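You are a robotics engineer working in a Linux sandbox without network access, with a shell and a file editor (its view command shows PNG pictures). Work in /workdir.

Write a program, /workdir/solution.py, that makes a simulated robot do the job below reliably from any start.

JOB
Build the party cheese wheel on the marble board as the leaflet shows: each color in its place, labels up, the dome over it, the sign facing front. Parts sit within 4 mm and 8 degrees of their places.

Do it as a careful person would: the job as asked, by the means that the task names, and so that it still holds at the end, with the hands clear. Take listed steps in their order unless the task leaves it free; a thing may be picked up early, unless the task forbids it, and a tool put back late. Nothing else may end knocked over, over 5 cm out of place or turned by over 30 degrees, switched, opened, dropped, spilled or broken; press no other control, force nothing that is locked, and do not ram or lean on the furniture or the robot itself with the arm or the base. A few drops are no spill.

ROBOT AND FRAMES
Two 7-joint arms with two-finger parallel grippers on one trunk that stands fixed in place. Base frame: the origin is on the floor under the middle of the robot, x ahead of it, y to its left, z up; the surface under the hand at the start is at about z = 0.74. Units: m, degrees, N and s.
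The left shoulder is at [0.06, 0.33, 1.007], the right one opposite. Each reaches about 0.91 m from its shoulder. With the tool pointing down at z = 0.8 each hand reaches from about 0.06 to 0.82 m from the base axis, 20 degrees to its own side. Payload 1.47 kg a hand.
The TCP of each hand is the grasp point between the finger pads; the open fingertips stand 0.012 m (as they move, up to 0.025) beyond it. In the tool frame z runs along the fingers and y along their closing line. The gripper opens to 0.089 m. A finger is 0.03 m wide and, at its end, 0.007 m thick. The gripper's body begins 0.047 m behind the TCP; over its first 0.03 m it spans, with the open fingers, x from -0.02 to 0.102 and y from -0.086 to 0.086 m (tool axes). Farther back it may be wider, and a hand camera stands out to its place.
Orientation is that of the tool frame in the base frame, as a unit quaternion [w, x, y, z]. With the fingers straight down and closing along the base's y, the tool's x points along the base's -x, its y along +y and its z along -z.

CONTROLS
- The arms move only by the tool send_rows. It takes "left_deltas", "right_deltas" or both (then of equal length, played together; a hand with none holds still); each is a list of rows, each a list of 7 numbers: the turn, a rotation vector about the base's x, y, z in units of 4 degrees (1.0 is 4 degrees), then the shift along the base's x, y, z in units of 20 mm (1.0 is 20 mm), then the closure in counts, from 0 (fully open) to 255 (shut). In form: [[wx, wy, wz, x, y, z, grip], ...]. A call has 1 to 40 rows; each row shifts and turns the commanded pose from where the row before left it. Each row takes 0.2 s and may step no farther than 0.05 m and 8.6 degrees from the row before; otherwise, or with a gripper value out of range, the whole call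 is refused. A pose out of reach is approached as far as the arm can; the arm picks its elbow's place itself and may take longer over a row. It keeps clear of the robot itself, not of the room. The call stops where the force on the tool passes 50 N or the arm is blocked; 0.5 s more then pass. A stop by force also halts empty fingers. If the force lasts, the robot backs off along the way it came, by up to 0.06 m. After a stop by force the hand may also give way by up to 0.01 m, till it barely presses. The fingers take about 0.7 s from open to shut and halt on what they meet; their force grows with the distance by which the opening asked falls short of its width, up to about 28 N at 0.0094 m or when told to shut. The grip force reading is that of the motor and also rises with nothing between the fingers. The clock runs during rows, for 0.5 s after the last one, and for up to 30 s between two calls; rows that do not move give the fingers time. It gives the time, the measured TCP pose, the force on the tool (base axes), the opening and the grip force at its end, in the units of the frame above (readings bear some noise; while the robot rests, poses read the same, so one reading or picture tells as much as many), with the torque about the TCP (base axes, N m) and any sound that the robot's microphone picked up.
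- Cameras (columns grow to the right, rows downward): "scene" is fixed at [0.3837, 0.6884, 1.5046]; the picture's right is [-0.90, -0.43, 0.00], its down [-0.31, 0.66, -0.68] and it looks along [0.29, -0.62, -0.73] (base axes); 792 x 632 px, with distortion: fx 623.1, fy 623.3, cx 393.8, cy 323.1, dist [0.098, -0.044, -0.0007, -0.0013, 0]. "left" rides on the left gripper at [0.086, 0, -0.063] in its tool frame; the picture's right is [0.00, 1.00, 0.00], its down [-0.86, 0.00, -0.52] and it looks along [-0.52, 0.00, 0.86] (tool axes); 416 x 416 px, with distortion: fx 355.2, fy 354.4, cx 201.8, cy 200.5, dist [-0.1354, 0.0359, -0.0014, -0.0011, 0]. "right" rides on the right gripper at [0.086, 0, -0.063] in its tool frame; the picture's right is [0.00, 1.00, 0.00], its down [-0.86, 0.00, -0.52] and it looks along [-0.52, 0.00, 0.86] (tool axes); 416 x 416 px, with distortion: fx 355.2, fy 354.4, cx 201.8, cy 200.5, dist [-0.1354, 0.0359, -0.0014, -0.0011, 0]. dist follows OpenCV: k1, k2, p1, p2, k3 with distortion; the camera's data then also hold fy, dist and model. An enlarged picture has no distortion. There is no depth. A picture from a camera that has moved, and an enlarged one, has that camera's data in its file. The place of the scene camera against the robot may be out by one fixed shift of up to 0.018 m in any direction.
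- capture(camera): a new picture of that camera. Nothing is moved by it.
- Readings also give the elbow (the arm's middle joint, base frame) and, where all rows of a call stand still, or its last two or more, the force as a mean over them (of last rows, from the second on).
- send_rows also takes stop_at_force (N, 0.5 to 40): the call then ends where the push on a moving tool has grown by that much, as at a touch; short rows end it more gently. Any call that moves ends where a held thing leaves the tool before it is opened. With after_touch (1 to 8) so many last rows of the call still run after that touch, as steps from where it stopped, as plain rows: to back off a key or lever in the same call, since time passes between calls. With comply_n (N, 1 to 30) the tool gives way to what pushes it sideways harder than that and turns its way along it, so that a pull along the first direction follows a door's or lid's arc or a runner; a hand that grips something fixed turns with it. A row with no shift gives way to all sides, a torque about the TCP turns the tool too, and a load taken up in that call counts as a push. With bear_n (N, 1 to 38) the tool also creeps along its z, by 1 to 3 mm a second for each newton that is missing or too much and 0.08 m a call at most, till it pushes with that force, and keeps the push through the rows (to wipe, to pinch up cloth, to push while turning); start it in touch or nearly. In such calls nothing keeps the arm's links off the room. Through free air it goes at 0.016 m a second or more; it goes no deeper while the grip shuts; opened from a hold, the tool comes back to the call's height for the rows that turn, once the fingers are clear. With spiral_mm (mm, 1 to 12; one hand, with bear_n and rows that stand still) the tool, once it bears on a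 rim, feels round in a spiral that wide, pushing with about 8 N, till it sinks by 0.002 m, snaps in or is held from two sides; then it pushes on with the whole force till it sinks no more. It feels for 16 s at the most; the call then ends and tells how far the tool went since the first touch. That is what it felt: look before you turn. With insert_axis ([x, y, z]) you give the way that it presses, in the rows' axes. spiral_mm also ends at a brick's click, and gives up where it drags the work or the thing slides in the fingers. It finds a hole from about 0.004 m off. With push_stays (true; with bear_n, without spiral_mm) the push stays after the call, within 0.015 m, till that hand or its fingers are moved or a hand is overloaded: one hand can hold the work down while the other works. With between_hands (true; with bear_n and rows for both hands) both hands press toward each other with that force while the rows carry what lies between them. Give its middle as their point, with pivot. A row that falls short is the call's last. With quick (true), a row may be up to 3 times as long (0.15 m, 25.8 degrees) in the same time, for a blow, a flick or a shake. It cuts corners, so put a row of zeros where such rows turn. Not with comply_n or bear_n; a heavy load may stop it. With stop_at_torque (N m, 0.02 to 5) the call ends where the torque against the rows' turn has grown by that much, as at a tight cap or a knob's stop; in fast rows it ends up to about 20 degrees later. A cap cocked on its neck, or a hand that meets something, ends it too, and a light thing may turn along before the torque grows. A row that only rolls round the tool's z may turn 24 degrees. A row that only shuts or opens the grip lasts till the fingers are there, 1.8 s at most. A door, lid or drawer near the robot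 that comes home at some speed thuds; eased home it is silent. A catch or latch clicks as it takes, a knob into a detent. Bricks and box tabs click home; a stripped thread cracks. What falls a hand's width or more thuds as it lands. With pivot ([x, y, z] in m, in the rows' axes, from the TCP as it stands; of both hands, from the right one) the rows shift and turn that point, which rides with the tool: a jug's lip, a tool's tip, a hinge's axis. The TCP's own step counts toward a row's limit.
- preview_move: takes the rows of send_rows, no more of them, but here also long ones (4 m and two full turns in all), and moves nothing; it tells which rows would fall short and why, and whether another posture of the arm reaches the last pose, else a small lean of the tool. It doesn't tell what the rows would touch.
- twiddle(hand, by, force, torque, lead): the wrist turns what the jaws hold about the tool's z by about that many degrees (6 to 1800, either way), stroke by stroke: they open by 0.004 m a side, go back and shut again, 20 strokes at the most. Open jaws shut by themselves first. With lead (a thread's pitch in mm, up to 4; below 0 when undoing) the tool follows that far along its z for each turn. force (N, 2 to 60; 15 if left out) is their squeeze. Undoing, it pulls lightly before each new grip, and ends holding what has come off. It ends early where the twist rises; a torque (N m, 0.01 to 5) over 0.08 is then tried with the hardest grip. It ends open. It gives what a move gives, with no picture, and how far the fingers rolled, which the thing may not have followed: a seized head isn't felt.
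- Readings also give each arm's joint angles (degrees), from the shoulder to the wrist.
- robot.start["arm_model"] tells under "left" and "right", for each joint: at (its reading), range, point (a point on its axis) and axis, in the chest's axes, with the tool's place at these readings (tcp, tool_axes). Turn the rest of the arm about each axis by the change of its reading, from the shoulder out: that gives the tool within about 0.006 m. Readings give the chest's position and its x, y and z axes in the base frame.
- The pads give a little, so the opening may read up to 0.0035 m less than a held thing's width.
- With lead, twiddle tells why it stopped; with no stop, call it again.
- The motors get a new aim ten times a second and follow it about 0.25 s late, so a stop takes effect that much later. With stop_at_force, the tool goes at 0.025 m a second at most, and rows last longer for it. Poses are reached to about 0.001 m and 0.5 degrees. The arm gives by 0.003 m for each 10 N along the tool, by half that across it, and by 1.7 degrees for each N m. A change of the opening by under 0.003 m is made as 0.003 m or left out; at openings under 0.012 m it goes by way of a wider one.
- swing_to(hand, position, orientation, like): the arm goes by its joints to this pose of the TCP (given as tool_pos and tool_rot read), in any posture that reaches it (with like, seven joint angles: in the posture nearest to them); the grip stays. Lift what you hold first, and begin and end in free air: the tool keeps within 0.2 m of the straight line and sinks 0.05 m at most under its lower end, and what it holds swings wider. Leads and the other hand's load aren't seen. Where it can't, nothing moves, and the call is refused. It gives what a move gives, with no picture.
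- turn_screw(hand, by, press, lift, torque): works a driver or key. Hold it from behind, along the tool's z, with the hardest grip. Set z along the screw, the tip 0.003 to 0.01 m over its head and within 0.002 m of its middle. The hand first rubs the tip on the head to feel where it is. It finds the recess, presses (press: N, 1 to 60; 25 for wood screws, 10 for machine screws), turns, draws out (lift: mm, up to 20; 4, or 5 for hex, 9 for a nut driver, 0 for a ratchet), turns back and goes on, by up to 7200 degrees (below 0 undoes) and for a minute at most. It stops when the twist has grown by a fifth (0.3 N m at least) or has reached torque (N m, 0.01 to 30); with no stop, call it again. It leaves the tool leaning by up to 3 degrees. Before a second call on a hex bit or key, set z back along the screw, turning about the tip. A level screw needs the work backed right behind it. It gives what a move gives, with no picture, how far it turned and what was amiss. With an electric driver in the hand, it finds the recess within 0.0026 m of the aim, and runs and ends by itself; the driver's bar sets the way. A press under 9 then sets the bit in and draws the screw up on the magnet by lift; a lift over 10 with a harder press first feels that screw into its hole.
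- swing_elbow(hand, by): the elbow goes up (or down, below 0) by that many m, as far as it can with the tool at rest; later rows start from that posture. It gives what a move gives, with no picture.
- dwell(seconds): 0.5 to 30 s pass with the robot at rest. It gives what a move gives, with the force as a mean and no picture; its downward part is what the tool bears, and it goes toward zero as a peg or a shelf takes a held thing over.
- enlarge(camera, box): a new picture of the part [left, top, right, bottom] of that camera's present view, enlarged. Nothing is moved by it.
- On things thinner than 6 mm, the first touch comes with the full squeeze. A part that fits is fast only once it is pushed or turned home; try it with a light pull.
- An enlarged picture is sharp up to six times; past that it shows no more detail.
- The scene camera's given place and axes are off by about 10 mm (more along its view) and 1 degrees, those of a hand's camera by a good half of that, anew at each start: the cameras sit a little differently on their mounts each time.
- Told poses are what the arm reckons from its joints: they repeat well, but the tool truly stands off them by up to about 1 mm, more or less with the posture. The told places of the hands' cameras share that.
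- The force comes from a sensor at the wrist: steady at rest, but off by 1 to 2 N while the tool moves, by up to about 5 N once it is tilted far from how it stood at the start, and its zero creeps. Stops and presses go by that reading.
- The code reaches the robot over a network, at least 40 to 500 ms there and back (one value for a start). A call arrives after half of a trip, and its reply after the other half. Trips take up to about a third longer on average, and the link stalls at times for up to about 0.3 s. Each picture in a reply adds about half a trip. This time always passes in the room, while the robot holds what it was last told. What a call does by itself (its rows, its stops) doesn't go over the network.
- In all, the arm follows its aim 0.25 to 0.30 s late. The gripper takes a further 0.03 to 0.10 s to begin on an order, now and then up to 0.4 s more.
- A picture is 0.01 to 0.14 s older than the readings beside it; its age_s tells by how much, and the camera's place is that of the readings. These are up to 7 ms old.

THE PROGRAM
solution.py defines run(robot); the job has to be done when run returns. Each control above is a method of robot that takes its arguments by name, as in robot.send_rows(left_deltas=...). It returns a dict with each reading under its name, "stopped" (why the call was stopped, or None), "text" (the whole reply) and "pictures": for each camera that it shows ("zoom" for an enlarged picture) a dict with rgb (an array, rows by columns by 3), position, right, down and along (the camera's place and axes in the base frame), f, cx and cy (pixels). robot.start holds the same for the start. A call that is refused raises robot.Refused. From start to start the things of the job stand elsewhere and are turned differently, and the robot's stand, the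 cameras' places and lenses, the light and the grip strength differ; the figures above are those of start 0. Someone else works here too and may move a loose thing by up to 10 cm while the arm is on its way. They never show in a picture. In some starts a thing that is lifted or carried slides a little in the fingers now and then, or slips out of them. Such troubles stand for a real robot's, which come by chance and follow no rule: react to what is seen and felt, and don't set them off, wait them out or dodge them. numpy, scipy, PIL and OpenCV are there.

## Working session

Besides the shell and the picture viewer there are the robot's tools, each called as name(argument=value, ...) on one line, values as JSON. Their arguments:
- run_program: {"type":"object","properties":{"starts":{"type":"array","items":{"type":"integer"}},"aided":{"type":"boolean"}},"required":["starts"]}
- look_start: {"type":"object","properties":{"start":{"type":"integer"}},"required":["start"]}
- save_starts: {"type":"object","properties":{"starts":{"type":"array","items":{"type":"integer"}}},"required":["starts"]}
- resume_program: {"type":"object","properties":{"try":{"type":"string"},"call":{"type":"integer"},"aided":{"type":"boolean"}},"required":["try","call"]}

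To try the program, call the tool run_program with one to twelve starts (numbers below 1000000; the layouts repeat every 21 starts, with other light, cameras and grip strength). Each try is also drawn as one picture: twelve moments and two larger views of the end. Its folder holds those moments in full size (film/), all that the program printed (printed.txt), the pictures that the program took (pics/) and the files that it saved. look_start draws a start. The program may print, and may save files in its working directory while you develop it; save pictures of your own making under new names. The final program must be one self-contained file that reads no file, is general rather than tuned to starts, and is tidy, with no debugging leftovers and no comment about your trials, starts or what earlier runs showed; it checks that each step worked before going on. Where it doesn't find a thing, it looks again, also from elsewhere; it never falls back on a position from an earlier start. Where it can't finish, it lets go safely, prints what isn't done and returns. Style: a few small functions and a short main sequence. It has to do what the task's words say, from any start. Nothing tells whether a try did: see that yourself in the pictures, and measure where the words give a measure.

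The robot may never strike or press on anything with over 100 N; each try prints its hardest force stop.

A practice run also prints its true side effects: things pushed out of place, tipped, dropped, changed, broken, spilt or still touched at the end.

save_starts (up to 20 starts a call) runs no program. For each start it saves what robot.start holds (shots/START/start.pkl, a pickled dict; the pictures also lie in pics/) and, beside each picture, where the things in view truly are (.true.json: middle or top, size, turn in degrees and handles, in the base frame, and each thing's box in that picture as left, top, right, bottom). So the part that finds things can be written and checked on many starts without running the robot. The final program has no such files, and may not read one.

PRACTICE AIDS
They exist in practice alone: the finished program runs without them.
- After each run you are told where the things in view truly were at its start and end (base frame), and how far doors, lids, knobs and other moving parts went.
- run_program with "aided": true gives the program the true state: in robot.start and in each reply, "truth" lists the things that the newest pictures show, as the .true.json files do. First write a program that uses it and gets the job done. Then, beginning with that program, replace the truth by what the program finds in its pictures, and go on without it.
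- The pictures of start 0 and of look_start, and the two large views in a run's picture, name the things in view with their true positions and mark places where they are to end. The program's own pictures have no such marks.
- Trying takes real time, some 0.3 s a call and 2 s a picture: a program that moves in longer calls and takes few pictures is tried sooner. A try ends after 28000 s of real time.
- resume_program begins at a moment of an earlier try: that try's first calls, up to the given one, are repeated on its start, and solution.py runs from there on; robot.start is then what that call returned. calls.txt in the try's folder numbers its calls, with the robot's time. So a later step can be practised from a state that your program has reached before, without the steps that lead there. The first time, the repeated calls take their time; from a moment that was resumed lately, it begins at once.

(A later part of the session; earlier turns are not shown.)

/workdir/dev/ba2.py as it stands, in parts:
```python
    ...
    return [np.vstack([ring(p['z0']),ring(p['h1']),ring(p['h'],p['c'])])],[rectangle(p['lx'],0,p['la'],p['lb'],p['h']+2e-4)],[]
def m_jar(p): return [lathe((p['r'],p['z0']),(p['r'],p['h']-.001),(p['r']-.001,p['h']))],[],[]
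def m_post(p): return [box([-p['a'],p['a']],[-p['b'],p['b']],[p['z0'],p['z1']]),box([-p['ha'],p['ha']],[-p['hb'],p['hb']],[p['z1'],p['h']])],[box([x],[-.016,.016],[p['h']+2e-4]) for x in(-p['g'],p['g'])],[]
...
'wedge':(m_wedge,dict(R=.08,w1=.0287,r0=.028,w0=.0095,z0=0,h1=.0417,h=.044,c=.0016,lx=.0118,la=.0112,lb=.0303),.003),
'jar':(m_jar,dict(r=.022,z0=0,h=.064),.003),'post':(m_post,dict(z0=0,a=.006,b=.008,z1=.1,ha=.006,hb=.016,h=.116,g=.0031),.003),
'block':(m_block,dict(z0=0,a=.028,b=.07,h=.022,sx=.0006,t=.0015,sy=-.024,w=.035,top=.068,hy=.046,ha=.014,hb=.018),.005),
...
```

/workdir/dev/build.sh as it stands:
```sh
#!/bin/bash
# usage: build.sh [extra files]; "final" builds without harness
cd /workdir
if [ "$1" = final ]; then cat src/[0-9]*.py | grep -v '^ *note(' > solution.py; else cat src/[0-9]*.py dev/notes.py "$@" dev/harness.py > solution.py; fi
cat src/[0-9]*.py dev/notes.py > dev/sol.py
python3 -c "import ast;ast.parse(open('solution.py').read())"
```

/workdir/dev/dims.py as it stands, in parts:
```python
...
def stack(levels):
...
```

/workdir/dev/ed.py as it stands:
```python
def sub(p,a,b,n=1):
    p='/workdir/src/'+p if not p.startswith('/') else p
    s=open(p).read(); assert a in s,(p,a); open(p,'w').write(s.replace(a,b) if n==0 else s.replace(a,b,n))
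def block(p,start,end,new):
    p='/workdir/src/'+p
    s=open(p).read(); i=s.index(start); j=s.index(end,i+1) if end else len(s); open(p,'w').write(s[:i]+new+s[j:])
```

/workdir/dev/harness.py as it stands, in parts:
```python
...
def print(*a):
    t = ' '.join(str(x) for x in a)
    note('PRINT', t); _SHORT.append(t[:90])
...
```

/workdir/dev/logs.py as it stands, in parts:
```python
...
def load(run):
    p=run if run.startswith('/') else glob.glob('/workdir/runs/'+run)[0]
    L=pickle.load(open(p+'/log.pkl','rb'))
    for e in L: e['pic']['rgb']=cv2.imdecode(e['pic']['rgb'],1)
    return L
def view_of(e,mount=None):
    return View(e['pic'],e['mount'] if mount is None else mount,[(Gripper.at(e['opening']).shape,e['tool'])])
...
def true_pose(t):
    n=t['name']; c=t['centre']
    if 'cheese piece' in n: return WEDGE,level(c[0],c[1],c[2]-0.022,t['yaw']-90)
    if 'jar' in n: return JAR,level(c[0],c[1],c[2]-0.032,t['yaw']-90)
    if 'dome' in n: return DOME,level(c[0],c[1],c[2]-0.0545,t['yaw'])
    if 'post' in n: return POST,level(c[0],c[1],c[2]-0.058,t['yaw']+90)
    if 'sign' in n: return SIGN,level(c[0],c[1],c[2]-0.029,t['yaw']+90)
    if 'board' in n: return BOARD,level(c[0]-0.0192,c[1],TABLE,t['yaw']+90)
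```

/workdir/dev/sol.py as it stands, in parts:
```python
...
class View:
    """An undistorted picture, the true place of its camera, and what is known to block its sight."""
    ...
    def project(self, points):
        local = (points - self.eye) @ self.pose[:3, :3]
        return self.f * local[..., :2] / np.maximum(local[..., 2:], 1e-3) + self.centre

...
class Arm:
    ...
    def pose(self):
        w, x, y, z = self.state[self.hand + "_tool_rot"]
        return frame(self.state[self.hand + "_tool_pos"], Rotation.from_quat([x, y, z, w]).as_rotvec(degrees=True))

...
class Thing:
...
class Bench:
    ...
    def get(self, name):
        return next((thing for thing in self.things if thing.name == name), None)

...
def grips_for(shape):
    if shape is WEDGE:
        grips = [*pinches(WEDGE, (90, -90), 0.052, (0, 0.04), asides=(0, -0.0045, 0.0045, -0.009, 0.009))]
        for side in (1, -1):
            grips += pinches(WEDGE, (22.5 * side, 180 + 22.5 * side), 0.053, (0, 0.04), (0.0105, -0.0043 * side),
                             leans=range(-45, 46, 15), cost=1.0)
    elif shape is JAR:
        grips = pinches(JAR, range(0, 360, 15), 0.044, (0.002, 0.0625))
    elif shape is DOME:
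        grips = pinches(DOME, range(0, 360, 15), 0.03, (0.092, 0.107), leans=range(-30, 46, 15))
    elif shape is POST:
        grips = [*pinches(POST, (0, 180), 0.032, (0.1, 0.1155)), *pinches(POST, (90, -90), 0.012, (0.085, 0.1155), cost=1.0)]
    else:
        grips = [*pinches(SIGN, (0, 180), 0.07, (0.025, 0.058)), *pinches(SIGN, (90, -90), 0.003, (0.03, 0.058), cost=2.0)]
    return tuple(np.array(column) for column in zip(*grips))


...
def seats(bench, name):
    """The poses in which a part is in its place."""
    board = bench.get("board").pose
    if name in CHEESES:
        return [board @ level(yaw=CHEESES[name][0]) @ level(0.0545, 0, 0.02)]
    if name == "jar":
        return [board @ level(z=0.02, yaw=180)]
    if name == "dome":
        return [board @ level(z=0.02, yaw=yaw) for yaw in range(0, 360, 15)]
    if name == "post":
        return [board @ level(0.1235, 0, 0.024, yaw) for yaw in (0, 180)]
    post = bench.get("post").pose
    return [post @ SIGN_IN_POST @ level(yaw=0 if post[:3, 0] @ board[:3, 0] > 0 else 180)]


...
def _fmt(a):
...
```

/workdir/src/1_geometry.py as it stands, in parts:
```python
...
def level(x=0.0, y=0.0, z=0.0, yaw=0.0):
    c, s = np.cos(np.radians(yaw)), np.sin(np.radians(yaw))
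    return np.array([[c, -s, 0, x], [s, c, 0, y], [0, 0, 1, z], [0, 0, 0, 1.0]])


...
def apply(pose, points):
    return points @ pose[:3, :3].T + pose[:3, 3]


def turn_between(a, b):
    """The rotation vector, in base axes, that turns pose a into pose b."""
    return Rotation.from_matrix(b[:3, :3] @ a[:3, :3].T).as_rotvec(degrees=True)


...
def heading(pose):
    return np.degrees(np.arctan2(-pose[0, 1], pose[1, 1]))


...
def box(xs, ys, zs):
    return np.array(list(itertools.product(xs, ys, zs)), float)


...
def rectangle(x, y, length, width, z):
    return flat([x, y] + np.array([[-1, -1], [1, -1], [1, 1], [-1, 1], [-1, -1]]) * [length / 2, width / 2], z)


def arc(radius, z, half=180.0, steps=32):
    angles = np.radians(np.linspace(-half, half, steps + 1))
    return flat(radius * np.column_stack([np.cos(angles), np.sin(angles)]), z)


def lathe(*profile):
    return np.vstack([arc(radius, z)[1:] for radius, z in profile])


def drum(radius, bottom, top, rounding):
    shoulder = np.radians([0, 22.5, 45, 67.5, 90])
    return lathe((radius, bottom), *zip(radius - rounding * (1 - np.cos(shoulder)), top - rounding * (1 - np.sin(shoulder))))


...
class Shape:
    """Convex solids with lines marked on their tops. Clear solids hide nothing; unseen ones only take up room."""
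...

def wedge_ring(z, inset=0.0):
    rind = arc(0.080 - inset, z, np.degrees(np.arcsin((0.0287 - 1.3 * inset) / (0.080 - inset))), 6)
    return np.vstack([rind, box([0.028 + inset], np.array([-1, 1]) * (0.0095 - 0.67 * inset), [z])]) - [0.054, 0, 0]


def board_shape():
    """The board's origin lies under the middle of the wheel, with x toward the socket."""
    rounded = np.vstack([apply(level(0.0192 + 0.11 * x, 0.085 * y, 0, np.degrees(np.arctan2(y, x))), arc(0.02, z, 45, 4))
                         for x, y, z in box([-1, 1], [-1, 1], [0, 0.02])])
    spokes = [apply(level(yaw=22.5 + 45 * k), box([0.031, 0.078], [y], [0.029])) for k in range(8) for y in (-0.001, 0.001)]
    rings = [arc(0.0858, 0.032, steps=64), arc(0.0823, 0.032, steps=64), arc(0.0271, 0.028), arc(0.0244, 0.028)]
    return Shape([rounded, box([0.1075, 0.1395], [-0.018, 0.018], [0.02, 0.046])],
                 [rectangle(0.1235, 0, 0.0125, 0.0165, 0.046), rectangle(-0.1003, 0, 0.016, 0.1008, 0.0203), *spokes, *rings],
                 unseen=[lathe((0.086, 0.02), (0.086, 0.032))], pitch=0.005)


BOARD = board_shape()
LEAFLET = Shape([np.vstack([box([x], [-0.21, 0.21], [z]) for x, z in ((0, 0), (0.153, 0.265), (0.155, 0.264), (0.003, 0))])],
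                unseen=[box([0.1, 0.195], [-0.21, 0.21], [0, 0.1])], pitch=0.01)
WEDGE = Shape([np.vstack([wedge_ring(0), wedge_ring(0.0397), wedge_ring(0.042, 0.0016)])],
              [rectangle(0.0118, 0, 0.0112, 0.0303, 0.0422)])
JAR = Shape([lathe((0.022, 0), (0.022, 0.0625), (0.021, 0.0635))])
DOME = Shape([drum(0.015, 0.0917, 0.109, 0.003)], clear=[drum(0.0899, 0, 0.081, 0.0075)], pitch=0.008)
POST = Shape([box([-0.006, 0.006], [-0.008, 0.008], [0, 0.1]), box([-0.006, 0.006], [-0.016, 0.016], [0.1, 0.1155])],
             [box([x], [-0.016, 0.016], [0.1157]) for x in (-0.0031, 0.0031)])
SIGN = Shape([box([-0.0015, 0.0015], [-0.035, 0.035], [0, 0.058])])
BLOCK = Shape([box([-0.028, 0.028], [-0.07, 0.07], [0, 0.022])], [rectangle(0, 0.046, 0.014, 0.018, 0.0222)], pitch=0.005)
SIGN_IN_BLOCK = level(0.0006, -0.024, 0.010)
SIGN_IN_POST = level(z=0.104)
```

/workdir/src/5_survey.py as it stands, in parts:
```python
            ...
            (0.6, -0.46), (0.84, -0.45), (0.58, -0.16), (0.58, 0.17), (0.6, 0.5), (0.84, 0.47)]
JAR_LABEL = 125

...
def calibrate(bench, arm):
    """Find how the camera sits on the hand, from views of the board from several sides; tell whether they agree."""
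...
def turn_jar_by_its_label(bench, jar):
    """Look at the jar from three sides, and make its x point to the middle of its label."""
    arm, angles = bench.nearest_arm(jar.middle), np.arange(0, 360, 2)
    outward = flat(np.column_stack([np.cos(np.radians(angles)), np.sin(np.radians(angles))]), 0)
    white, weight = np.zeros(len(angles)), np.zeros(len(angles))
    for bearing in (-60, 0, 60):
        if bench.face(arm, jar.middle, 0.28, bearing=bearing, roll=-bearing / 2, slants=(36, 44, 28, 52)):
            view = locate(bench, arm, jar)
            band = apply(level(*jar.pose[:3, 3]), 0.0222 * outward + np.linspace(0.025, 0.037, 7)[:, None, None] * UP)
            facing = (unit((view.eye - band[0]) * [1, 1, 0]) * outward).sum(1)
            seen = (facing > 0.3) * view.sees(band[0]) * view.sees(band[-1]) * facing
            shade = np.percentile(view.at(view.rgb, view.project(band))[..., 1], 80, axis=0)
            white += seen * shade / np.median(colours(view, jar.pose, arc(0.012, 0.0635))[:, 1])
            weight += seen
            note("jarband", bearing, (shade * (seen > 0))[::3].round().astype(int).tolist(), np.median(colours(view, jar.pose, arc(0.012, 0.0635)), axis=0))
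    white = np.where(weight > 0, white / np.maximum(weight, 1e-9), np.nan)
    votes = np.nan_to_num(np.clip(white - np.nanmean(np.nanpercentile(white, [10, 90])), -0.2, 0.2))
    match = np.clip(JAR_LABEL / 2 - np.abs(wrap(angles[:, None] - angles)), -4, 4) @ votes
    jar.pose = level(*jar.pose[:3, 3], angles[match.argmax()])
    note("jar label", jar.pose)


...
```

View /tmp/j.png

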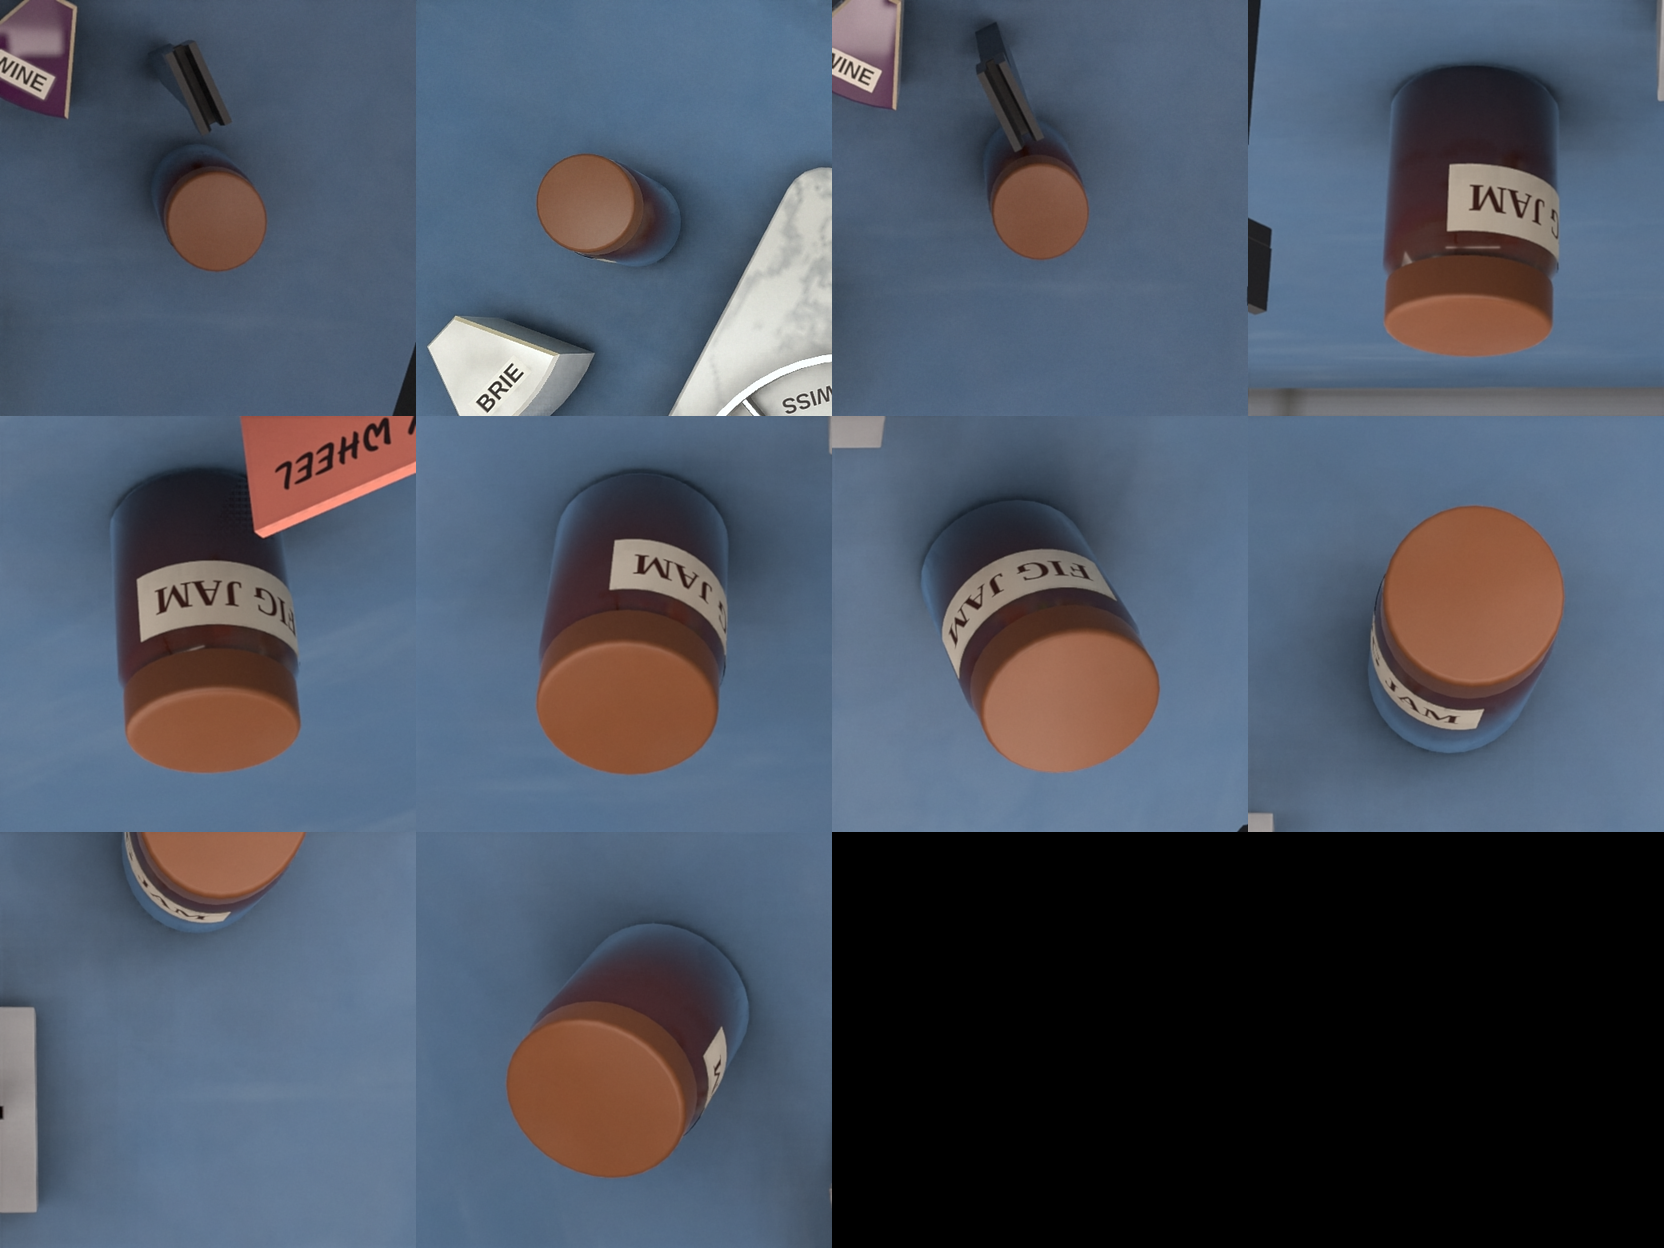

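```bash
cd /workdir/dev && python3 - <<'E'
from ed import *
p='/workdir/dev/ba2.py'
sub(p,"return [lathe((p['r'],p['z0']),(p['r'],p['h']-.001),(p['r']-.001,p['h']))],[],[]","return [lathe((p['r'],p['z0']),(p['r'],p['hb']),(p['rl']-.001,p['zl'])),drum(p['rl'],p['zl'],p['h'],p['c'])],[],[]")
sub(p,"dict(r=.022,z0=0,h=.064)","dict(r=.022,z0=0,h=.064,hb=.049,rl=.0207,zl=.052,c=.0012)")
s=open(p).read()
s+='''
L=[e for e in pickle.load(open(glob.glob('/workdir/runs/006*')[0]+'/log.pkl','rb')) if e['tag']=='jar']
P=[v for k,v in OBJ.items() if k[0]==3 and v[0]=='jar'][0]; P=level(*P[2][:2])@P[1]@level(yaw=180)
out=[]
for e in L[:4]:
    v=View(e['pic'],MOUNT[3,e['hand']],[])
    ang=np.radians(np.arange(-180,180)); zs=np.arange(64,0,-.25)/1000
    X=np.stack(np.broadcast_arrays(.0221*np.cos(ang)[None],.0221*np.sin(ang)[None],zs[:,None]),2)
    px=v.project(apply(P,X)).astype(np.float32)
    im=cv2.remap(e['pic']['rgb'],px,None,cv2.INTER_LINEAR)
    for z in range(0,64,10): im[int((64-z)*4)-1,::4]=255
    for a in range(0,360,30): im[::4,a]=255
    out.append(im)
cv2.imwrite('/tmp/j.png',cv2.resize(np.vstack([np.hstack(out[:2]),np.hstack(out[2:])]),None,fx=1.6,fy=1.6)[...,::-1])
'''
open(p,'w').write(s)
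E
python3 ba2.py "{('board','zk'),('board','st'),('post','h')}" | tail -14
```

```text
board {'cx': 18.0, 'hl': 129.92, 'hw': 104.86, 'cr': 19.62, 'z0': 1.5, 'zt': 18.94, 'sx': 121.93, 'sa': 15.75, 'sb': 17.77, 'zk': 20.0, 'st': 46.0, 'ha': 12.36, 'hb': 16.01, 'lx': -101.02, 'la': 15.84, 'lb': 100.02, 'zl': 20.1, 'zs': 27.67, 'sw': 1.18, 'R1': 84.53, 'R2': 81.0, 'zR': 31.91, 'r1': 27.06, 'r2': 23.17, 'zr': 31.91}
wedge {'R': 79.8, 'w1': 28.63, 'r0': 28.12, 'w0': 9.52, 'z0': 2.89, 'h1': 41.9, 'h': 44.15, 'c': 1.51, 'lx': 11.71, 'la': 11.41, 'lb': 30.41}
jar {'r': 21.94, 'z0': 1.78, 'h': 64.32, 'hb': 52.25, 'rl': 21.22, 'zl': 52.87, 'c': 2.3}
post {'z0': 1.6, 'a': 5.97, 'b': 7.91, 'z1': 100.47, 'ha': 6.01, 'hb': 15.95, 'h': 116.0, 'g': 3.04}
block {'z0': -0.14, 'a': 27.95, 'b': 70.02, 'h': 21.49, 'sx': 1.17, 't': 1.57, 'sy': -24.12, 'w': 35.05, 'top': 67.91, 'hy': 45.98, 'ha': 13.87, 'hb': 17.95}
dome {'Z0': 0.16, 'r': 14.77, 'z0': 91.33, 'h': 108.48, 'c': 2.96, 'R': 89.6, 'H': 80.9, 'C': 7.87}
(3, 'right') [-1.6  6.3 -6.6] [-0.1  -0.12 -0.1 ]
(0, 'left') [-1.  -0.7 -4.4] [-0.39  0.15 -0.59]
(0, 'right') [ 5.1 -8.7  4.5] [-0.11 -0.34 -0.51]
(7, 'left') [ 5.1  7.7 -2.9] [-0.14  0.44 -0.08]
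(7, 'right') [ 1.3 -0.4 -8.4] [0.17 0.02 0.03]
arm sd [0.38 0.37 0.37] [0.04 0.05 0.03]
{0: array([ 0.2, -0. ,  0. ]), 3: array([-0.1, -0.1,  0.1]), 7: array([-0.2,  0.2, -0. ])}
{'block0': (0.02, 0.19), 'block1': (0.0, 0.44), 'block2': (-0.04, 0.2), 'board0': (0.03, 0.12), 'board1': (-0.05, 0.27), 'board2': (-0.11, 0.28), 'board3': (-0.01, 0.18), 'board4': (0.0, 0.17), 'board20': (0.0, 0.12), 'board21': (-0.08, 0.16), 'board22': (0.02, 0.11), 'board23': (-0.06, 0.15), 'dome0': (-0.0, 0.14), 'dome1': (-0.01, 0.22), 'jar0': (-0.12, 0.77), 'jar1': (0.01, 0.23), 'post0': (-0.02, 0.22), 'post1': (0.01, 0.33), 'post2': (0.02, 0.15), 'post3': (-0.13, 0.2), 'wedge0': (0.0, 0.3), 'wedge1': (-0.03, 0.25)}
```

View /tmp/j.png

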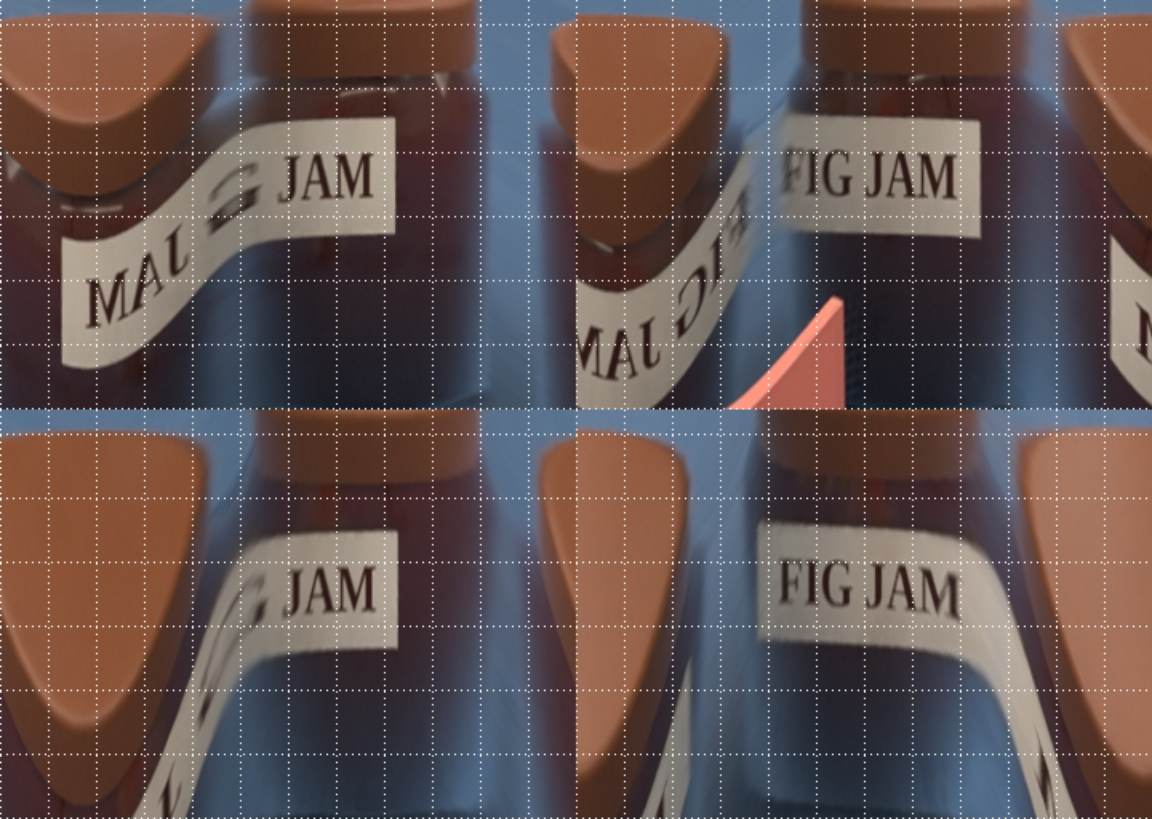

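```bash
cd /workdir/dev && python3 - <<'E'
from ed import *
block('1_geometry.py','def wedge_ring','SIGN_IN_POST','''def wedge_ring(z, inset=0.0):
    rind = arc(0.0799 - inset, z, np.degrees(np.arcsin((0.0286 - 1.3 * inset) / (0.0799 - inset))), 6)
    return np.vstack([rind, box([0.0281 + inset], np.array([-1, 1]) * (0.0095 - 0.67 * inset), [z])]) - [WEDGE_RADIUS, 0, 0]


def board_shape():
    """The board's origin lies under the middle of the wheel, with x toward the socket."""
    def slab(bottom, top):
        return np.vstack([apply(level(0.018 + 0.11 * x, 0.085 * y, 0, np.degrees(np.arctan2(y, x))), arc(0.0199, z, 45, 4))
                          for x, y, z in box([-1, 1], [-1, 1], [bottom, top])])

    spokes = [apply(level(yaw=22.5 + 45 * k), box([0.031, 0.078], [y], [0.0277])) for k in range(8) for y in (-0.0012, 0.0012)]
    rings = [arc(0.0845, 0.032, steps=64), arc(0.081, 0.032, steps=64), arc(0.0271, 0.032), arc(0.0232, 0.032)]
    return Shape([slab(0.0015, 0.019), box([SOCKET - 0.0158, SOCKET + 0.0158], [-0.0178, 0.0178], [0.02, 0.0458])],
                 [rectangle(SOCKET, 0, 0.0124, 0.016, 0.046), rectangle(-0.101, 0, 0.0158, 0.1, 0.0201), *spokes, *rings],
                 unseen=[slab(0, 0.02), lathe((0.085, 0.02), (0.085, 0.032))], pitch=0.005)


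WEDGE_RADIUS, SOCKET = 0.054, 0.122
BOARD = board_shape()
LEAFLET = Shape([np.vstack([box([x], [-0.21, 0.21], [z]) for x, z in ((0, 0), (0.153, 0.265), (0.155, 0.264), (0.003, 0))])],
                unseen=[box([0.1, 0.195], [-0.21, 0.21], [0, 0.1])], pitch=0.01)
WEDGE = Shape([np.vstack([wedge_ring(0, 0.0015), wedge_ring(0.0026), wedge_ring(0.0417), wedge_ring(0.044, 0.0015)])],
              [rectangle(0.0117, 0, 0.0114, 0.0304, 0.0442)])
JAR = Shape([lathe((0.0205, 0), (0.022, 0.0018), (0.022, 0.049), (0.0206, 0.052)), drum(0.0212, 0.052, 0.064, 0.0023)])
DOME = Shape([drum(0.0148, 0.0914, 0.1087, 0.003)], clear=[drum(0.0896, 0, 0.081, 0.0079)], pitch=0.008)
POST = Shape([box([-0.006, 0.006], [-0.008, 0.008], [0, 0.1003]), box([-0.006, 0.006], [-0.016, 0.016], [0.1003, 0.1158])],
             [box([x], [-0.016, 0.016], [0.116]) for x in (-0.003, 0.003)])
SIGN = Shape([box([-0.0015, 0.0015], [-0.035, 0.035], [0, 0.058])])
BLOCK = Shape([box([-0.028, 0.028], [-0.07, 0.07], [0, 0.0216])], [rectangle(0, 0.046, 0.014, 0.018, 0.0218)], pitch=0.005)
SIGN_IN_BLOCK = level(0.0006, -0.024, 0.010)
''')
sub('5_survey.py',"JAR_LABEL = 125","JAR_LABEL = 134")
sub('5_survey.py',"0.042]","0.044]",0)
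sub('5_survey.py',"np.linspace(0.025, 0.037, 7)","np.linspace(0.029, 0.043, 8)")
sub('5_survey.py',"arc(0.012, 0.0635)","arc(0.012, 0.064)",0)
sub('7_handling.py',"level(0.0545, 0, 0.02)","level(WEDGE_RADIUS, 0, 0.02)")
sub('7_handling.py',"level(0.1235, 0","level(SOCKET, 0")
sub('6_plan.py',"(0, 0.04)","(0.002, 0.042)",0)
sub('/workdir/dev/logs.py',"c[0]-0.0192","c[0]-0.018")
E
./build.sh; cat > t_cal.py <<'E'
from logs import *
import sol
M=pickle.load(open('ba_mounts2.pkl','rb'))
for r,s in (('009_start0',0),('009_start7',7),('011_start0',0)):
    L=load(r)
    for hand in ('right','left'):
        es=[e for e in L if e['hand']==hand and e['caller' if 'caller' in e else 'tag'].startswith('calibrate')] if 'caller' in L[0] else [e for e in L[1:9] if e['hand']==hand]
        class A: pass
        a=A(); a.hand=hand; it=iter(es); a.picture=lambda *x: view_of(next(it),np.eye(4))
        b=A(); T=Thing('board',BOARD,[t[2] for t in es[0]['things'] if t[0]=='board'][0] if 'things' in es[0] else [true_pose(t)[1] for t in es[0]['truth'] if 'board' in t['name']][0]); b.get=lambda n:T
        n=[len(es)]
        def face(*x,**k): n[0]-=1; return n[0]>=0
        b.face=face
        sol.QUIET=True
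        ok=calibrate(b,a)
        D=inv(M[s,hand])@a.mount
        P=np.array([0,0.02,0.12])
        print(r,hand,len(es),ok,(D[:3,3]*1000).round(1),turn_between(np.eye(4),D).round(2),'at 12cm',((apply(D,P)-P)*1000).round(1),_fmt(T.pose) if 0 else T.pose[:2,3].round(4), round(heading(T.pose),2))
E
python3 t_cal.py
```

```text
009_start0 right 4 True [-0.6  0.5 -0.3] [0.14 0.11 0.52] at 12cm [-0.5  0.2 -0.3] [0.6507 0.0058] -0.52
009_start0 left 4 True [-0.   1.  -0.3] [ 0.16 -0.01  0.55] at 12cm [-0.2  0.7 -0.3] [0.6502 0.0051] -0.54
009_start7 right 4 True [ 0.4 -0.7 -0. ] [-0.11 -0.03 -0.03] at 12cm [ 0.4 -0.4 -0.1] [0.5999 0.0051] 0.03
009_start7 left 4 True [ 1.4  0.6 -0.2] [-0.01 -0.11  0.1 ] at 12cm [ 1.1  0.6 -0.2] [0.5985 0.0046] -0.12
011_start0 right 4 True [-0.2  0.3 -0.2] [0.12 0.05 0.51] at 12cm [-0.3  0.1 -0.1] [0.6509 0.0057] -0.51
011_start0 left 4 True [-0.   0.7 -0.3] [ 0.15 -0.02  0.54] at 12cm [-0.3  0.4 -0.2] [0.6504 0.0051] -0.54
```

```bash
cd /workdir && ls runs/011_start0 runs/011_start0/pics | head -30; ls runs/011_start0/pics | wc -l; head -20 runs/011_start0/calls.txt | cut -c1-200; cat runs/011_start0/notes.txt | cut -c1-170 | sed -n 1,70p
```

```text
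runs/011_start0:
calls.txt
film
film.png
log.pkl
notes.txt
pics
printed.txt
solution.py
states.pkl

runs/011_start0/pics:
000_left.json
000_left.png
000_right.json
000_right.png
000_scene.json
000_scene.png
020_zoom.json
020_zoom.png
023_zoom.json
023_zoom.png
028_zoom.json
028_zoom.png
033_zoom.json
033_zoom.png
039_zoom.json
039_zoom.png
056_zoom.json
056_zoom.png
92
1 2.4 s swing_to
2 4.0 s swing_to
3 5.6 s swing_to
4 7.2 s swing_to
5 8.4 s send_rows
6 10.2 s swing_to
7 11.8 s swing_to
8 13.3 s swing_to
9 14.8 s swing_to
10 16.0 s send_rows
11 17.3 s swing_to
12 18.6 s swing_to
13 20.6 s swing_to
14 21.7 s swing_to
15 23.6 s send_rows
16 23.9 s enlarge
17 25.6 s swing_to
18 26.7 s send_rows
19 27.0 s enlarge
20 29.6 s swing_to
[c32 p4] mount right 4 [0.0054, -0.0096, 0.0, -0.1612, -0.3824, -0.0867, 0.651, 0.0059, -0.4085] 0.1106
[c58 p8] mount left 4 [-0.0012, 0.001, -0.0073, -0.1318, 0.1409, 0.0146, 0.6496, 0.0053, -0.6102] 0.1547
[c63 p9] leaflet 0.9136 <851.8 -59.6 739.4 yaw 1.1 tilt 0.2>
[c69 p11] identified [0.8086, 0.3621, 0.77] 0.1931 0.714 DOME <800.5 359.5 740.6 yaw -1.6 tilt 0.1>
[c70 p12] identified [0.7182, 0.1697, 0.77] 0.05802 0.8177 WEDGE <713.0 157.5 740.2 yaw 71.0 tilt 0.1>
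[c71 p13] identified [0.5499, 0.4108, 0.77] 0.05695 0.8918 WEDGE <551.0 414.9 740.2 yaw -162.9 tilt 0.0>
[c72 p14] identified [0.4984, 0.2246, 0.77] 0.0569 0.8337 WEDGE <487.1 215.8 740.0 yaw 36.8 tilt 0.1>
[c73 p15] identified [0.6412, 0.3157, 0.77] 0.0481 0.7344 WEDGE <636.7 314.3 740.2 yaw 11.0 tilt 0.0>
[c74 p16] identified [0.9173, 0.1402, 0.77] 0.04351 0.4503 BLOCK <914.8 117.9 740.0 yaw -89.0 tilt 0.0>
[c85 p19] identified [0.5052, -0.2364, 0.77] 0.05791 0.9112 WEDGE <514.1 -244.2 740.2 yaw 128.4 tilt 0.1>
[c86 p20] identified [0.4726, -0.0858, 0.77] 0.0491 0.829 WEDGE <466.5 -81.3 740.1 yaw -45.7 tilt 0.0>
[c92 p22] identified [0.7809, -0.2727, 0.77] 0.05894 0.4275 WEDGE <788.5 -269.5 740.0 yaw 106.5 tilt 0.0>
[c93 p23] identified [0.6336, -0.1581, 0.77] 0.05851 0.8238 WEDGE <628.5 -155.5 740.2 yaw -84.5 tilt 0.0>
[c94 p24] identified [0.7748, -0.2467, 0.77] 0.04239 0.4127 WEDGE <789.0 -267.9 740.0 yaw 106.7 tilt 0.0>
[c106 p26] identified [0.7805, -0.3275, 0.77] 0.0612 0.9804 BLOCK <782.5 -310.5 740.2 yaw -4.3 tilt 0.0>
[c106 p26] sign in block 0.8942
[c107 p27] identified [0.5851, -0.3677, 0.77] 0.05098 0.7472 JAR <595.0 -365.2 739.9 yaw -5.6 tilt 0.0>
[c108 p28] identified [0.6569, -0.2793, 0.77] 0.0495 0.903 WEDGE <662.6 -281.3 740.1 yaw 156.1 tilt 0.0>
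[c109 p29] identified [0.6382, -0.3499, 0.77] 0.01834 0.7252 POST <656.6 -346.3 740.0 yaw -62.0 tilt 0.0>
[c114 p30] plan swiss right 1 5.469 12 0.053 <506.4 -246.5 784.0 yaw -74.1 lean 30/0> <688.6 43.4 760.0 yaw 44.4 tilt 0.0>
[c120 p31] locate swiss 0.6681 <516.7 -240.3 740.3 yaw 128.3 tilt 0.1>
[c126 p32] locate swiss 0.6729 <516.9 -240.5 740.4 yaw 127.8 tilt 0.1>
[c131 p32] gripped swiss 0.0528 0.053
[c139 p33] in hand swiss 0.8773 [4.5412, -0.2851, -4.0582] [0.5411, 0.1181, -0.2576]
[c139 p33] base board 0.8278 <649.4 4.6 740.3 yaw -0.5 tilt 0.0>
[c149 p33] lowered swiss 6.232 [1.1, 0.6, 0.6]
[c153 p34] in hand swiss 0.8835 [-0.3869, -0.2978, 0.109] [0.1104, -0.2036, 0.3114]
[c153 p34] base board 0.8325 <649.4 4.7 740.3 yaw -0.5 tilt 0.0>
[c163 p34] lowered swiss 6.04 [1.0, 0.7, 0.5]
[c167 p35] in hand swiss 0.9288 [0.0313, 0.3371, -0.4301] [-0.0293, -0.1513, 0.0104]
[c167 p35] base board 0.8047 <649.3 4.7 740.3 yaw -0.5 tilt 0.0>
[c177 p35] lowered swiss 6.303 [0.9, 0.1, 0.7]
[c181 p36] in hand swiss 0.9127 [0.0698, -0.4564, 0.1414] [0.0493, -0.0967, 0.2497]
[c181 p36] base board 0.7979 <649.3 4.7 740.3 yaw -0.5 tilt 0.0>
[c191 p36] lowered swiss 6.142 [0.6, 2.3, 0.4]
[c195 p37] in hand swiss 0.9168 [-0.0683, -0.0378, 0.0952] [-0.1342, 0.1575, -0.0029]
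[c195 p37] base board 0.8165 <649.0 4.5 740.4 yaw -0.4 tilt 0.0>
[c205 p37] lowered swiss 5.878 [0.6, 0.3, 0.4]
[c209 p38] in hand swiss 0.9153 [0.2888, 0.2931, 0.0469] [0.0583, -0.2174, 0.1281]
[c209 p38] base board 0.8081 <649.2 4.4 740.3 yaw -0.5 tilt 0.0>
[c219 p38] lowered swiss 6.324 [0.6, 0.8, 0.8]
[c223 p39] in hand swiss 0.8983 [-0.245, 0.2935, 0.0175] [0.0436, 0.0066, 0.029]
[c223 p39] base board 0.843 <649.2 4.3 740.3 yaw -0.4 tilt 0.0>
[c233 p39] lowered swiss 5.78 [0.4, 0.2, 0.3]
[c237 p40] in hand swiss 0.8996 [-0.0408, 0.061, -0.152] [-0.1566, -0.2419, 0.0431]
[c237 p40] base board 0.8352 <649.2 4.2 740.3 yaw -0.4 tilt 0.0>
[c247 p40] lowered swiss 5.976 [0.8, 0.6, 0.2]
[c247 p40] PRINT swiss: it does not go in
[c269 p42] identified [0.6025, 0.1845, 0.77] 0.04912 0.9882 WEDGE <600.1 180.3 782.2 yaw -120.0 lean 0/0>
[c269 p42] PRINT swiss: no grip takes it there
[c269 p42] PRINT swiss: no grip takes it there
[c269 p42] PRINT swiss: no grip takes it there
[c269 p42] PRINT swiss: no grip takes it there
[c269 p42] PRINT swiss: no grip takes it there
[c269 p42] PRINT Stopped: the swiss could not be placed.
[c273 p42] PRINT Not in place: swiss, pepper, cheddar, sage, brie, edam, smoked, wine, jar, dome, post, sign
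[c273 p42] calls 273 pictures 43 cpu 20
```

```bash
cd /workdir/dev && python3 - <<'E'
import json,glob,cv2,numpy as np
rows=[]
for s in range(21):
    f=glob.glob(f'/workdir/shots/{s}/pics/*scene*.true.json')[0]
    im=cv2.imread(f.replace('.true.json','.png')); T=json.load(open(f))['things']
    r=[]
    for t in sorted(T,key=lambda t:t['name']):
        if 'piece' in t['name']:
            k=[v for a,v in t.items() if 'box' in a][0]
            x=(k[0]+k[2])//2;y=(k[1]+k[3])//2
            r.append(cv2.resize(cv2.getRectSubPix(im,(56,56),(x,y)),(84,84)))
    while len(r)<8: r.append(np.zeros((84,84,3),np.uint8))
    rows.append(np.hstack(r))
rows.append(rows[0]*0)
cv2.imwrite('/tmp/w.png',np.hstack([np.vstack(rows[:11]),np.vstack(rows[11:])]))
E
```

```text
Traceback (most recent call last):
  File "<stdin>", line 9, in <module>
IndexError: list index out of range
```

View /tmp/w.png

```text
The path /tmp/w.png does not exist. Please provide a valid path.
```

```bash
cd /workdir/dev && head -c 700 ../shots/0/pics/*scene*.true.json; echo; python3 - <<'E'
import json,glob,cv2,numpy as np
rows=[]
for s in range(21):
    f=glob.glob(f'/workdir/shots/{s}/pics/*scene*.true.json')[0]
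    im=cv2.imread(f.replace('.true.json','.png')); T=json.load(open(f))['things']
    r=[]
    for t in sorted(T,key=lambda t:t['name']):
        if 'piece' in t['name']:
            k=[v for a,v in t.items() if isinstance(v,list) and len(v)==4][0]
            x=(k[0]+k[2])//2;y=(k[1]+k[3])//2
            r.append(cv2.resize(cv2.getRectSubPix(im,(56,56),(x,y)),(84,84)))
    while len(r)<8: r.append(np.zeros((84,84,3),np.uint8))
    rows.append(np.hstack(r))
rows.append(rows[0]*0)
cv2.imwrite('/tmp/w.png',np.hstack([np.vstack(rows[:11]),np.vstack(rows[11:])]))
E
```

```text
{"time_s": 0.0, "things": [{"name": "edam cheese piece", "centre": [0.631, -0.155, 0.762], "size": [0.057, 0.052, 0.044], "yaw": 6.0, "tilt": 0, "foot_top_z": [0.74, 0.784], "box": [456, 228, 489, 266]}, {"name": "brie cheese piece", "centre": [0.638, 0.313, 0.762], "size": [0.057, 0.052, 0.044], "yaw": 101.0, "tilt": 0, "foot_top_z": [0.74, 0.784], "box": [316, 420, 361, 472]}, {"name": "sage cheese piece", "centre": [0.467, -0.08, 0.762], "size": [0.057, 0.052, 0.044], "yaw": 45.0, "tilt": 0, "foot_top_z": [0.74, 0.784], "box": [524, 280, 562, 322]}, {"name": "cheddar cheese piece", "centre": [0.552, 0.412, 0.762], "size": [0.057, 0.052, 0.044], "yaw": -73.0, "tilt": 0, "foot_top_z": [0.74Traceback (most recent call last):
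  File "<stdin>", line 9, in <module>
IndexError: list index out of range
```

View /tmp/w.png

```text
The path /tmp/w.png does not exist. Please provide a valid path.
```

```bash
cd /workdir/dev && python3 - <<'E'
import json,glob,cv2,numpy as np
rows=[]
for s in range(21):
    f=glob.glob(f'/workdir/shots/{s}/pics/*scene*.true.json')[0]
    im=cv2.imread(f.replace('.true.json','.png')); T=json.load(open(f))['things']
    r=[]
    for t in sorted(T,key=lambda t:t['name']):
        if 'piece' in t['name'] and 'box' in t:
            k=t['box']
            x=(k[0]+k[2])//2;y=(k[1]+k[3])//2
            r.append(cv2.resize(cv2.getRectSubPix(im,(56,56),(x,y)),(84,84)))
        if t.get('tilt'): print(s,t)
    while len(r)<8: r.append(np.zeros((84,84,3),np.uint8))
    rows.append(np.hstack(r))
rows.append(rows[0]*0)
cv2.imwrite('/tmp/w.png',np.hstack([np.vstack(rows[:11]),np.vstack(rows[11:])]))
E
```

```text
0 {'name': 'wheel price sign', 'centre': [0.78, -0.335, 0.779], 'size': [0.07, 0.003, 0.058], 'yaw': -94.0, 'tilt': 1, 'foot_top_z': [0.75, 0.808], 'box': [423, 147, 442, 185]}
1 {'name': 'wheel price sign', 'centre': [0.837, -0.332, 0.779], 'size': [0.07, 0.003, 0.058], 'yaw': -114.0, 'tilt': 1, 'foot_top_z': [0.75, 0.808], 'box': [673, 452, 699, 517]}
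2 {'name': 'wheel price sign', 'centre': [0.694, -0.429, 0.779], 'size': [0.07, 0.003, 0.058], 'yaw': -76.0, 'tilt': 1, 'foot_top_z': [0.75, 0.808], 'box': [480, 452, 515, 493]}
3 {'name': 'wheel price sign', 'centre': [0.731, -0.334, 0.779], 'size': [0.07, 0.003, 0.058], 'yaw': -90.0, 'tilt': 1, 'foot_top_z': [0.75, 0.808], 'box': [513, 408, 561, 474]}
4 {'name': 'wheel price sign', 'centre': [0.782, -0.286, 0.779], 'size': [0.07, 0.003, 0.058], 'yaw': -97.0, 'tilt': 1, 'foot_top_z': [0.75, 0.808], 'box': [356, 141, 381, 183]}
5 {'name': 'wheel price sign', 'centre': [0.731, -0.484, 0.779], 'size': [0.07, 0.003, 0.058], 'yaw': -90.0, 'tilt': 1, 'foot_top_z': [0.75, 0.808], 'box': [522, 392, 550, 430]}
6 {'name': 'wheel price sign', 'centre': [0.674, -0.485, 0.779], 'size': [0.07, 0.003, 0.058], 'yaw': -73.0, 'tilt': 1, 'foot_top_z': [0.75, 0.808], 'box': [553, 463, 607, 521]}
7 {'name': 'wheel price sign', 'centre': [0.764, -0.359, 0.779], 'size': [0.07, 0.003, 0.058], 'yaw': -78.0, 'tilt': 1, 'foot_top_z': [0.75, 0.808], 'box': [617, 506, 664, 549]}
8 {'name': 'wheel price sign', 'centre': [0.655, -0.259, 0.779], 'size': [0.07, 0.003, 0.058], 'yaw': -94.0, 'tilt': 1, 'foot_top_z': [0.75, 0.808], 'box': [479, 365, 511, 422]}
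9 {'name': 'wheel price sign', 'centre': [0.719, -0.321, 0.779], 'size': [0.07, 0.003, 0.058], 'yaw': -93.0, 'tilt': 1, 'foot_top_z': [0.75, 0.808], 'box': [617, 492, 662, 571]}
10 {'name': 'wheel price sign', 'centre': [0.71, -0.425, 0.779], 'size': [0.07, 0.003, 0.058], 'yaw': -87.0, 'tilt': 1, 'foot_top_z': [0.75, 0.808], 'box': [571, 432, 605, 470]}
11 {'name': 'wheel price sign', 'centre': [0.747, -0.474, 0.779], 'size': [0.07, 0.003, 0.058], 'yaw': -93.0, 'tilt': 1, 'foot_top_z': [0.75, 0.808], 'box': [367, 194, 381, 229]}
12 {'name': 'wheel price sign', 'centre': [0.747, -0.463, 0.779], 'size': [0.07, 0.003, 0.058], 'yaw': -114.0, 'tilt': 1, 'foot_top_z': [0.75, 0.808], 'box': [609, 448, 625, 516]}
13 {'name': 'wheel price sign', 'centre': [0.761, -0.471, 0.779], 'size': [0.07, 0.003, 0.058], 'yaw': -79.0, 'tilt': 1, 'foot_top_z': [0.75, 0.808], 'box': [599, 489, 643, 548]}
14 {'name': 'wheel price sign', 'centre': [0.779, -0.391, 0.779], 'size': [0.07, 0.003, 0.058], 'yaw': -86.0, 'tilt': 1, 'foot_top_z': [0.75, 0.808], 'box': [494, 143, 516, 181]}
15 {'name': 'wheel price sign', 'centre': [0.74, -0.331, 0.779], 'size': [0.07, 0.003, 0.058], 'yaw': -91.0, 'tilt': 1, 'foot_top_z': [0.75, 0.808], 'box': [491, 390, 511, 421]}
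16 {'name': 'wheel price sign', 'centre': [0.761, -0.388, 0.779], 'size': [0.07, 0.003, 0.058], 'yaw': -82.0, 'tilt': 1, 'foot_top_z': [0.75, 0.808], 'box': [548, 489, 588, 563]}
17 {'name': 'wheel price sign', 'centre': [0.697, -0.334, 0.779], 'size': [0.07, 0.003, 0.058], 'yaw': -91.0, 'tilt': 1, 'foot_top_z': [0.75, 0.808], 'box': [547, 480, 601, 571]}
18 {'name': 'wheel price sign', 'centre': [0.694, -0.224, 0.779], 'size': [0.07, 0.003, 0.058], 'yaw': -69.0, 'tilt': 1, 'foot_top_z': [0.75, 0.808], 'box': [510, 398, 554, 445]}
19 {'name': 'wheel price sign', 'centre': [0.735, -0.42, 0.779], 'size': [0.07, 0.003, 0.058], 'yaw': -117.0, 'tilt': 1, 'foot_top_z': [0.75, 0.808], 'box': [542, 408, 564, 451]}
20 {'name': 'wheel price sign', 'centre': [0.691, -0.354, 0.779], 'size': [0.07, 0.003, 0.058], 'yaw': -88.0, 'tilt': 1, 'foot_top_z': [0.75, 0.808]}
```

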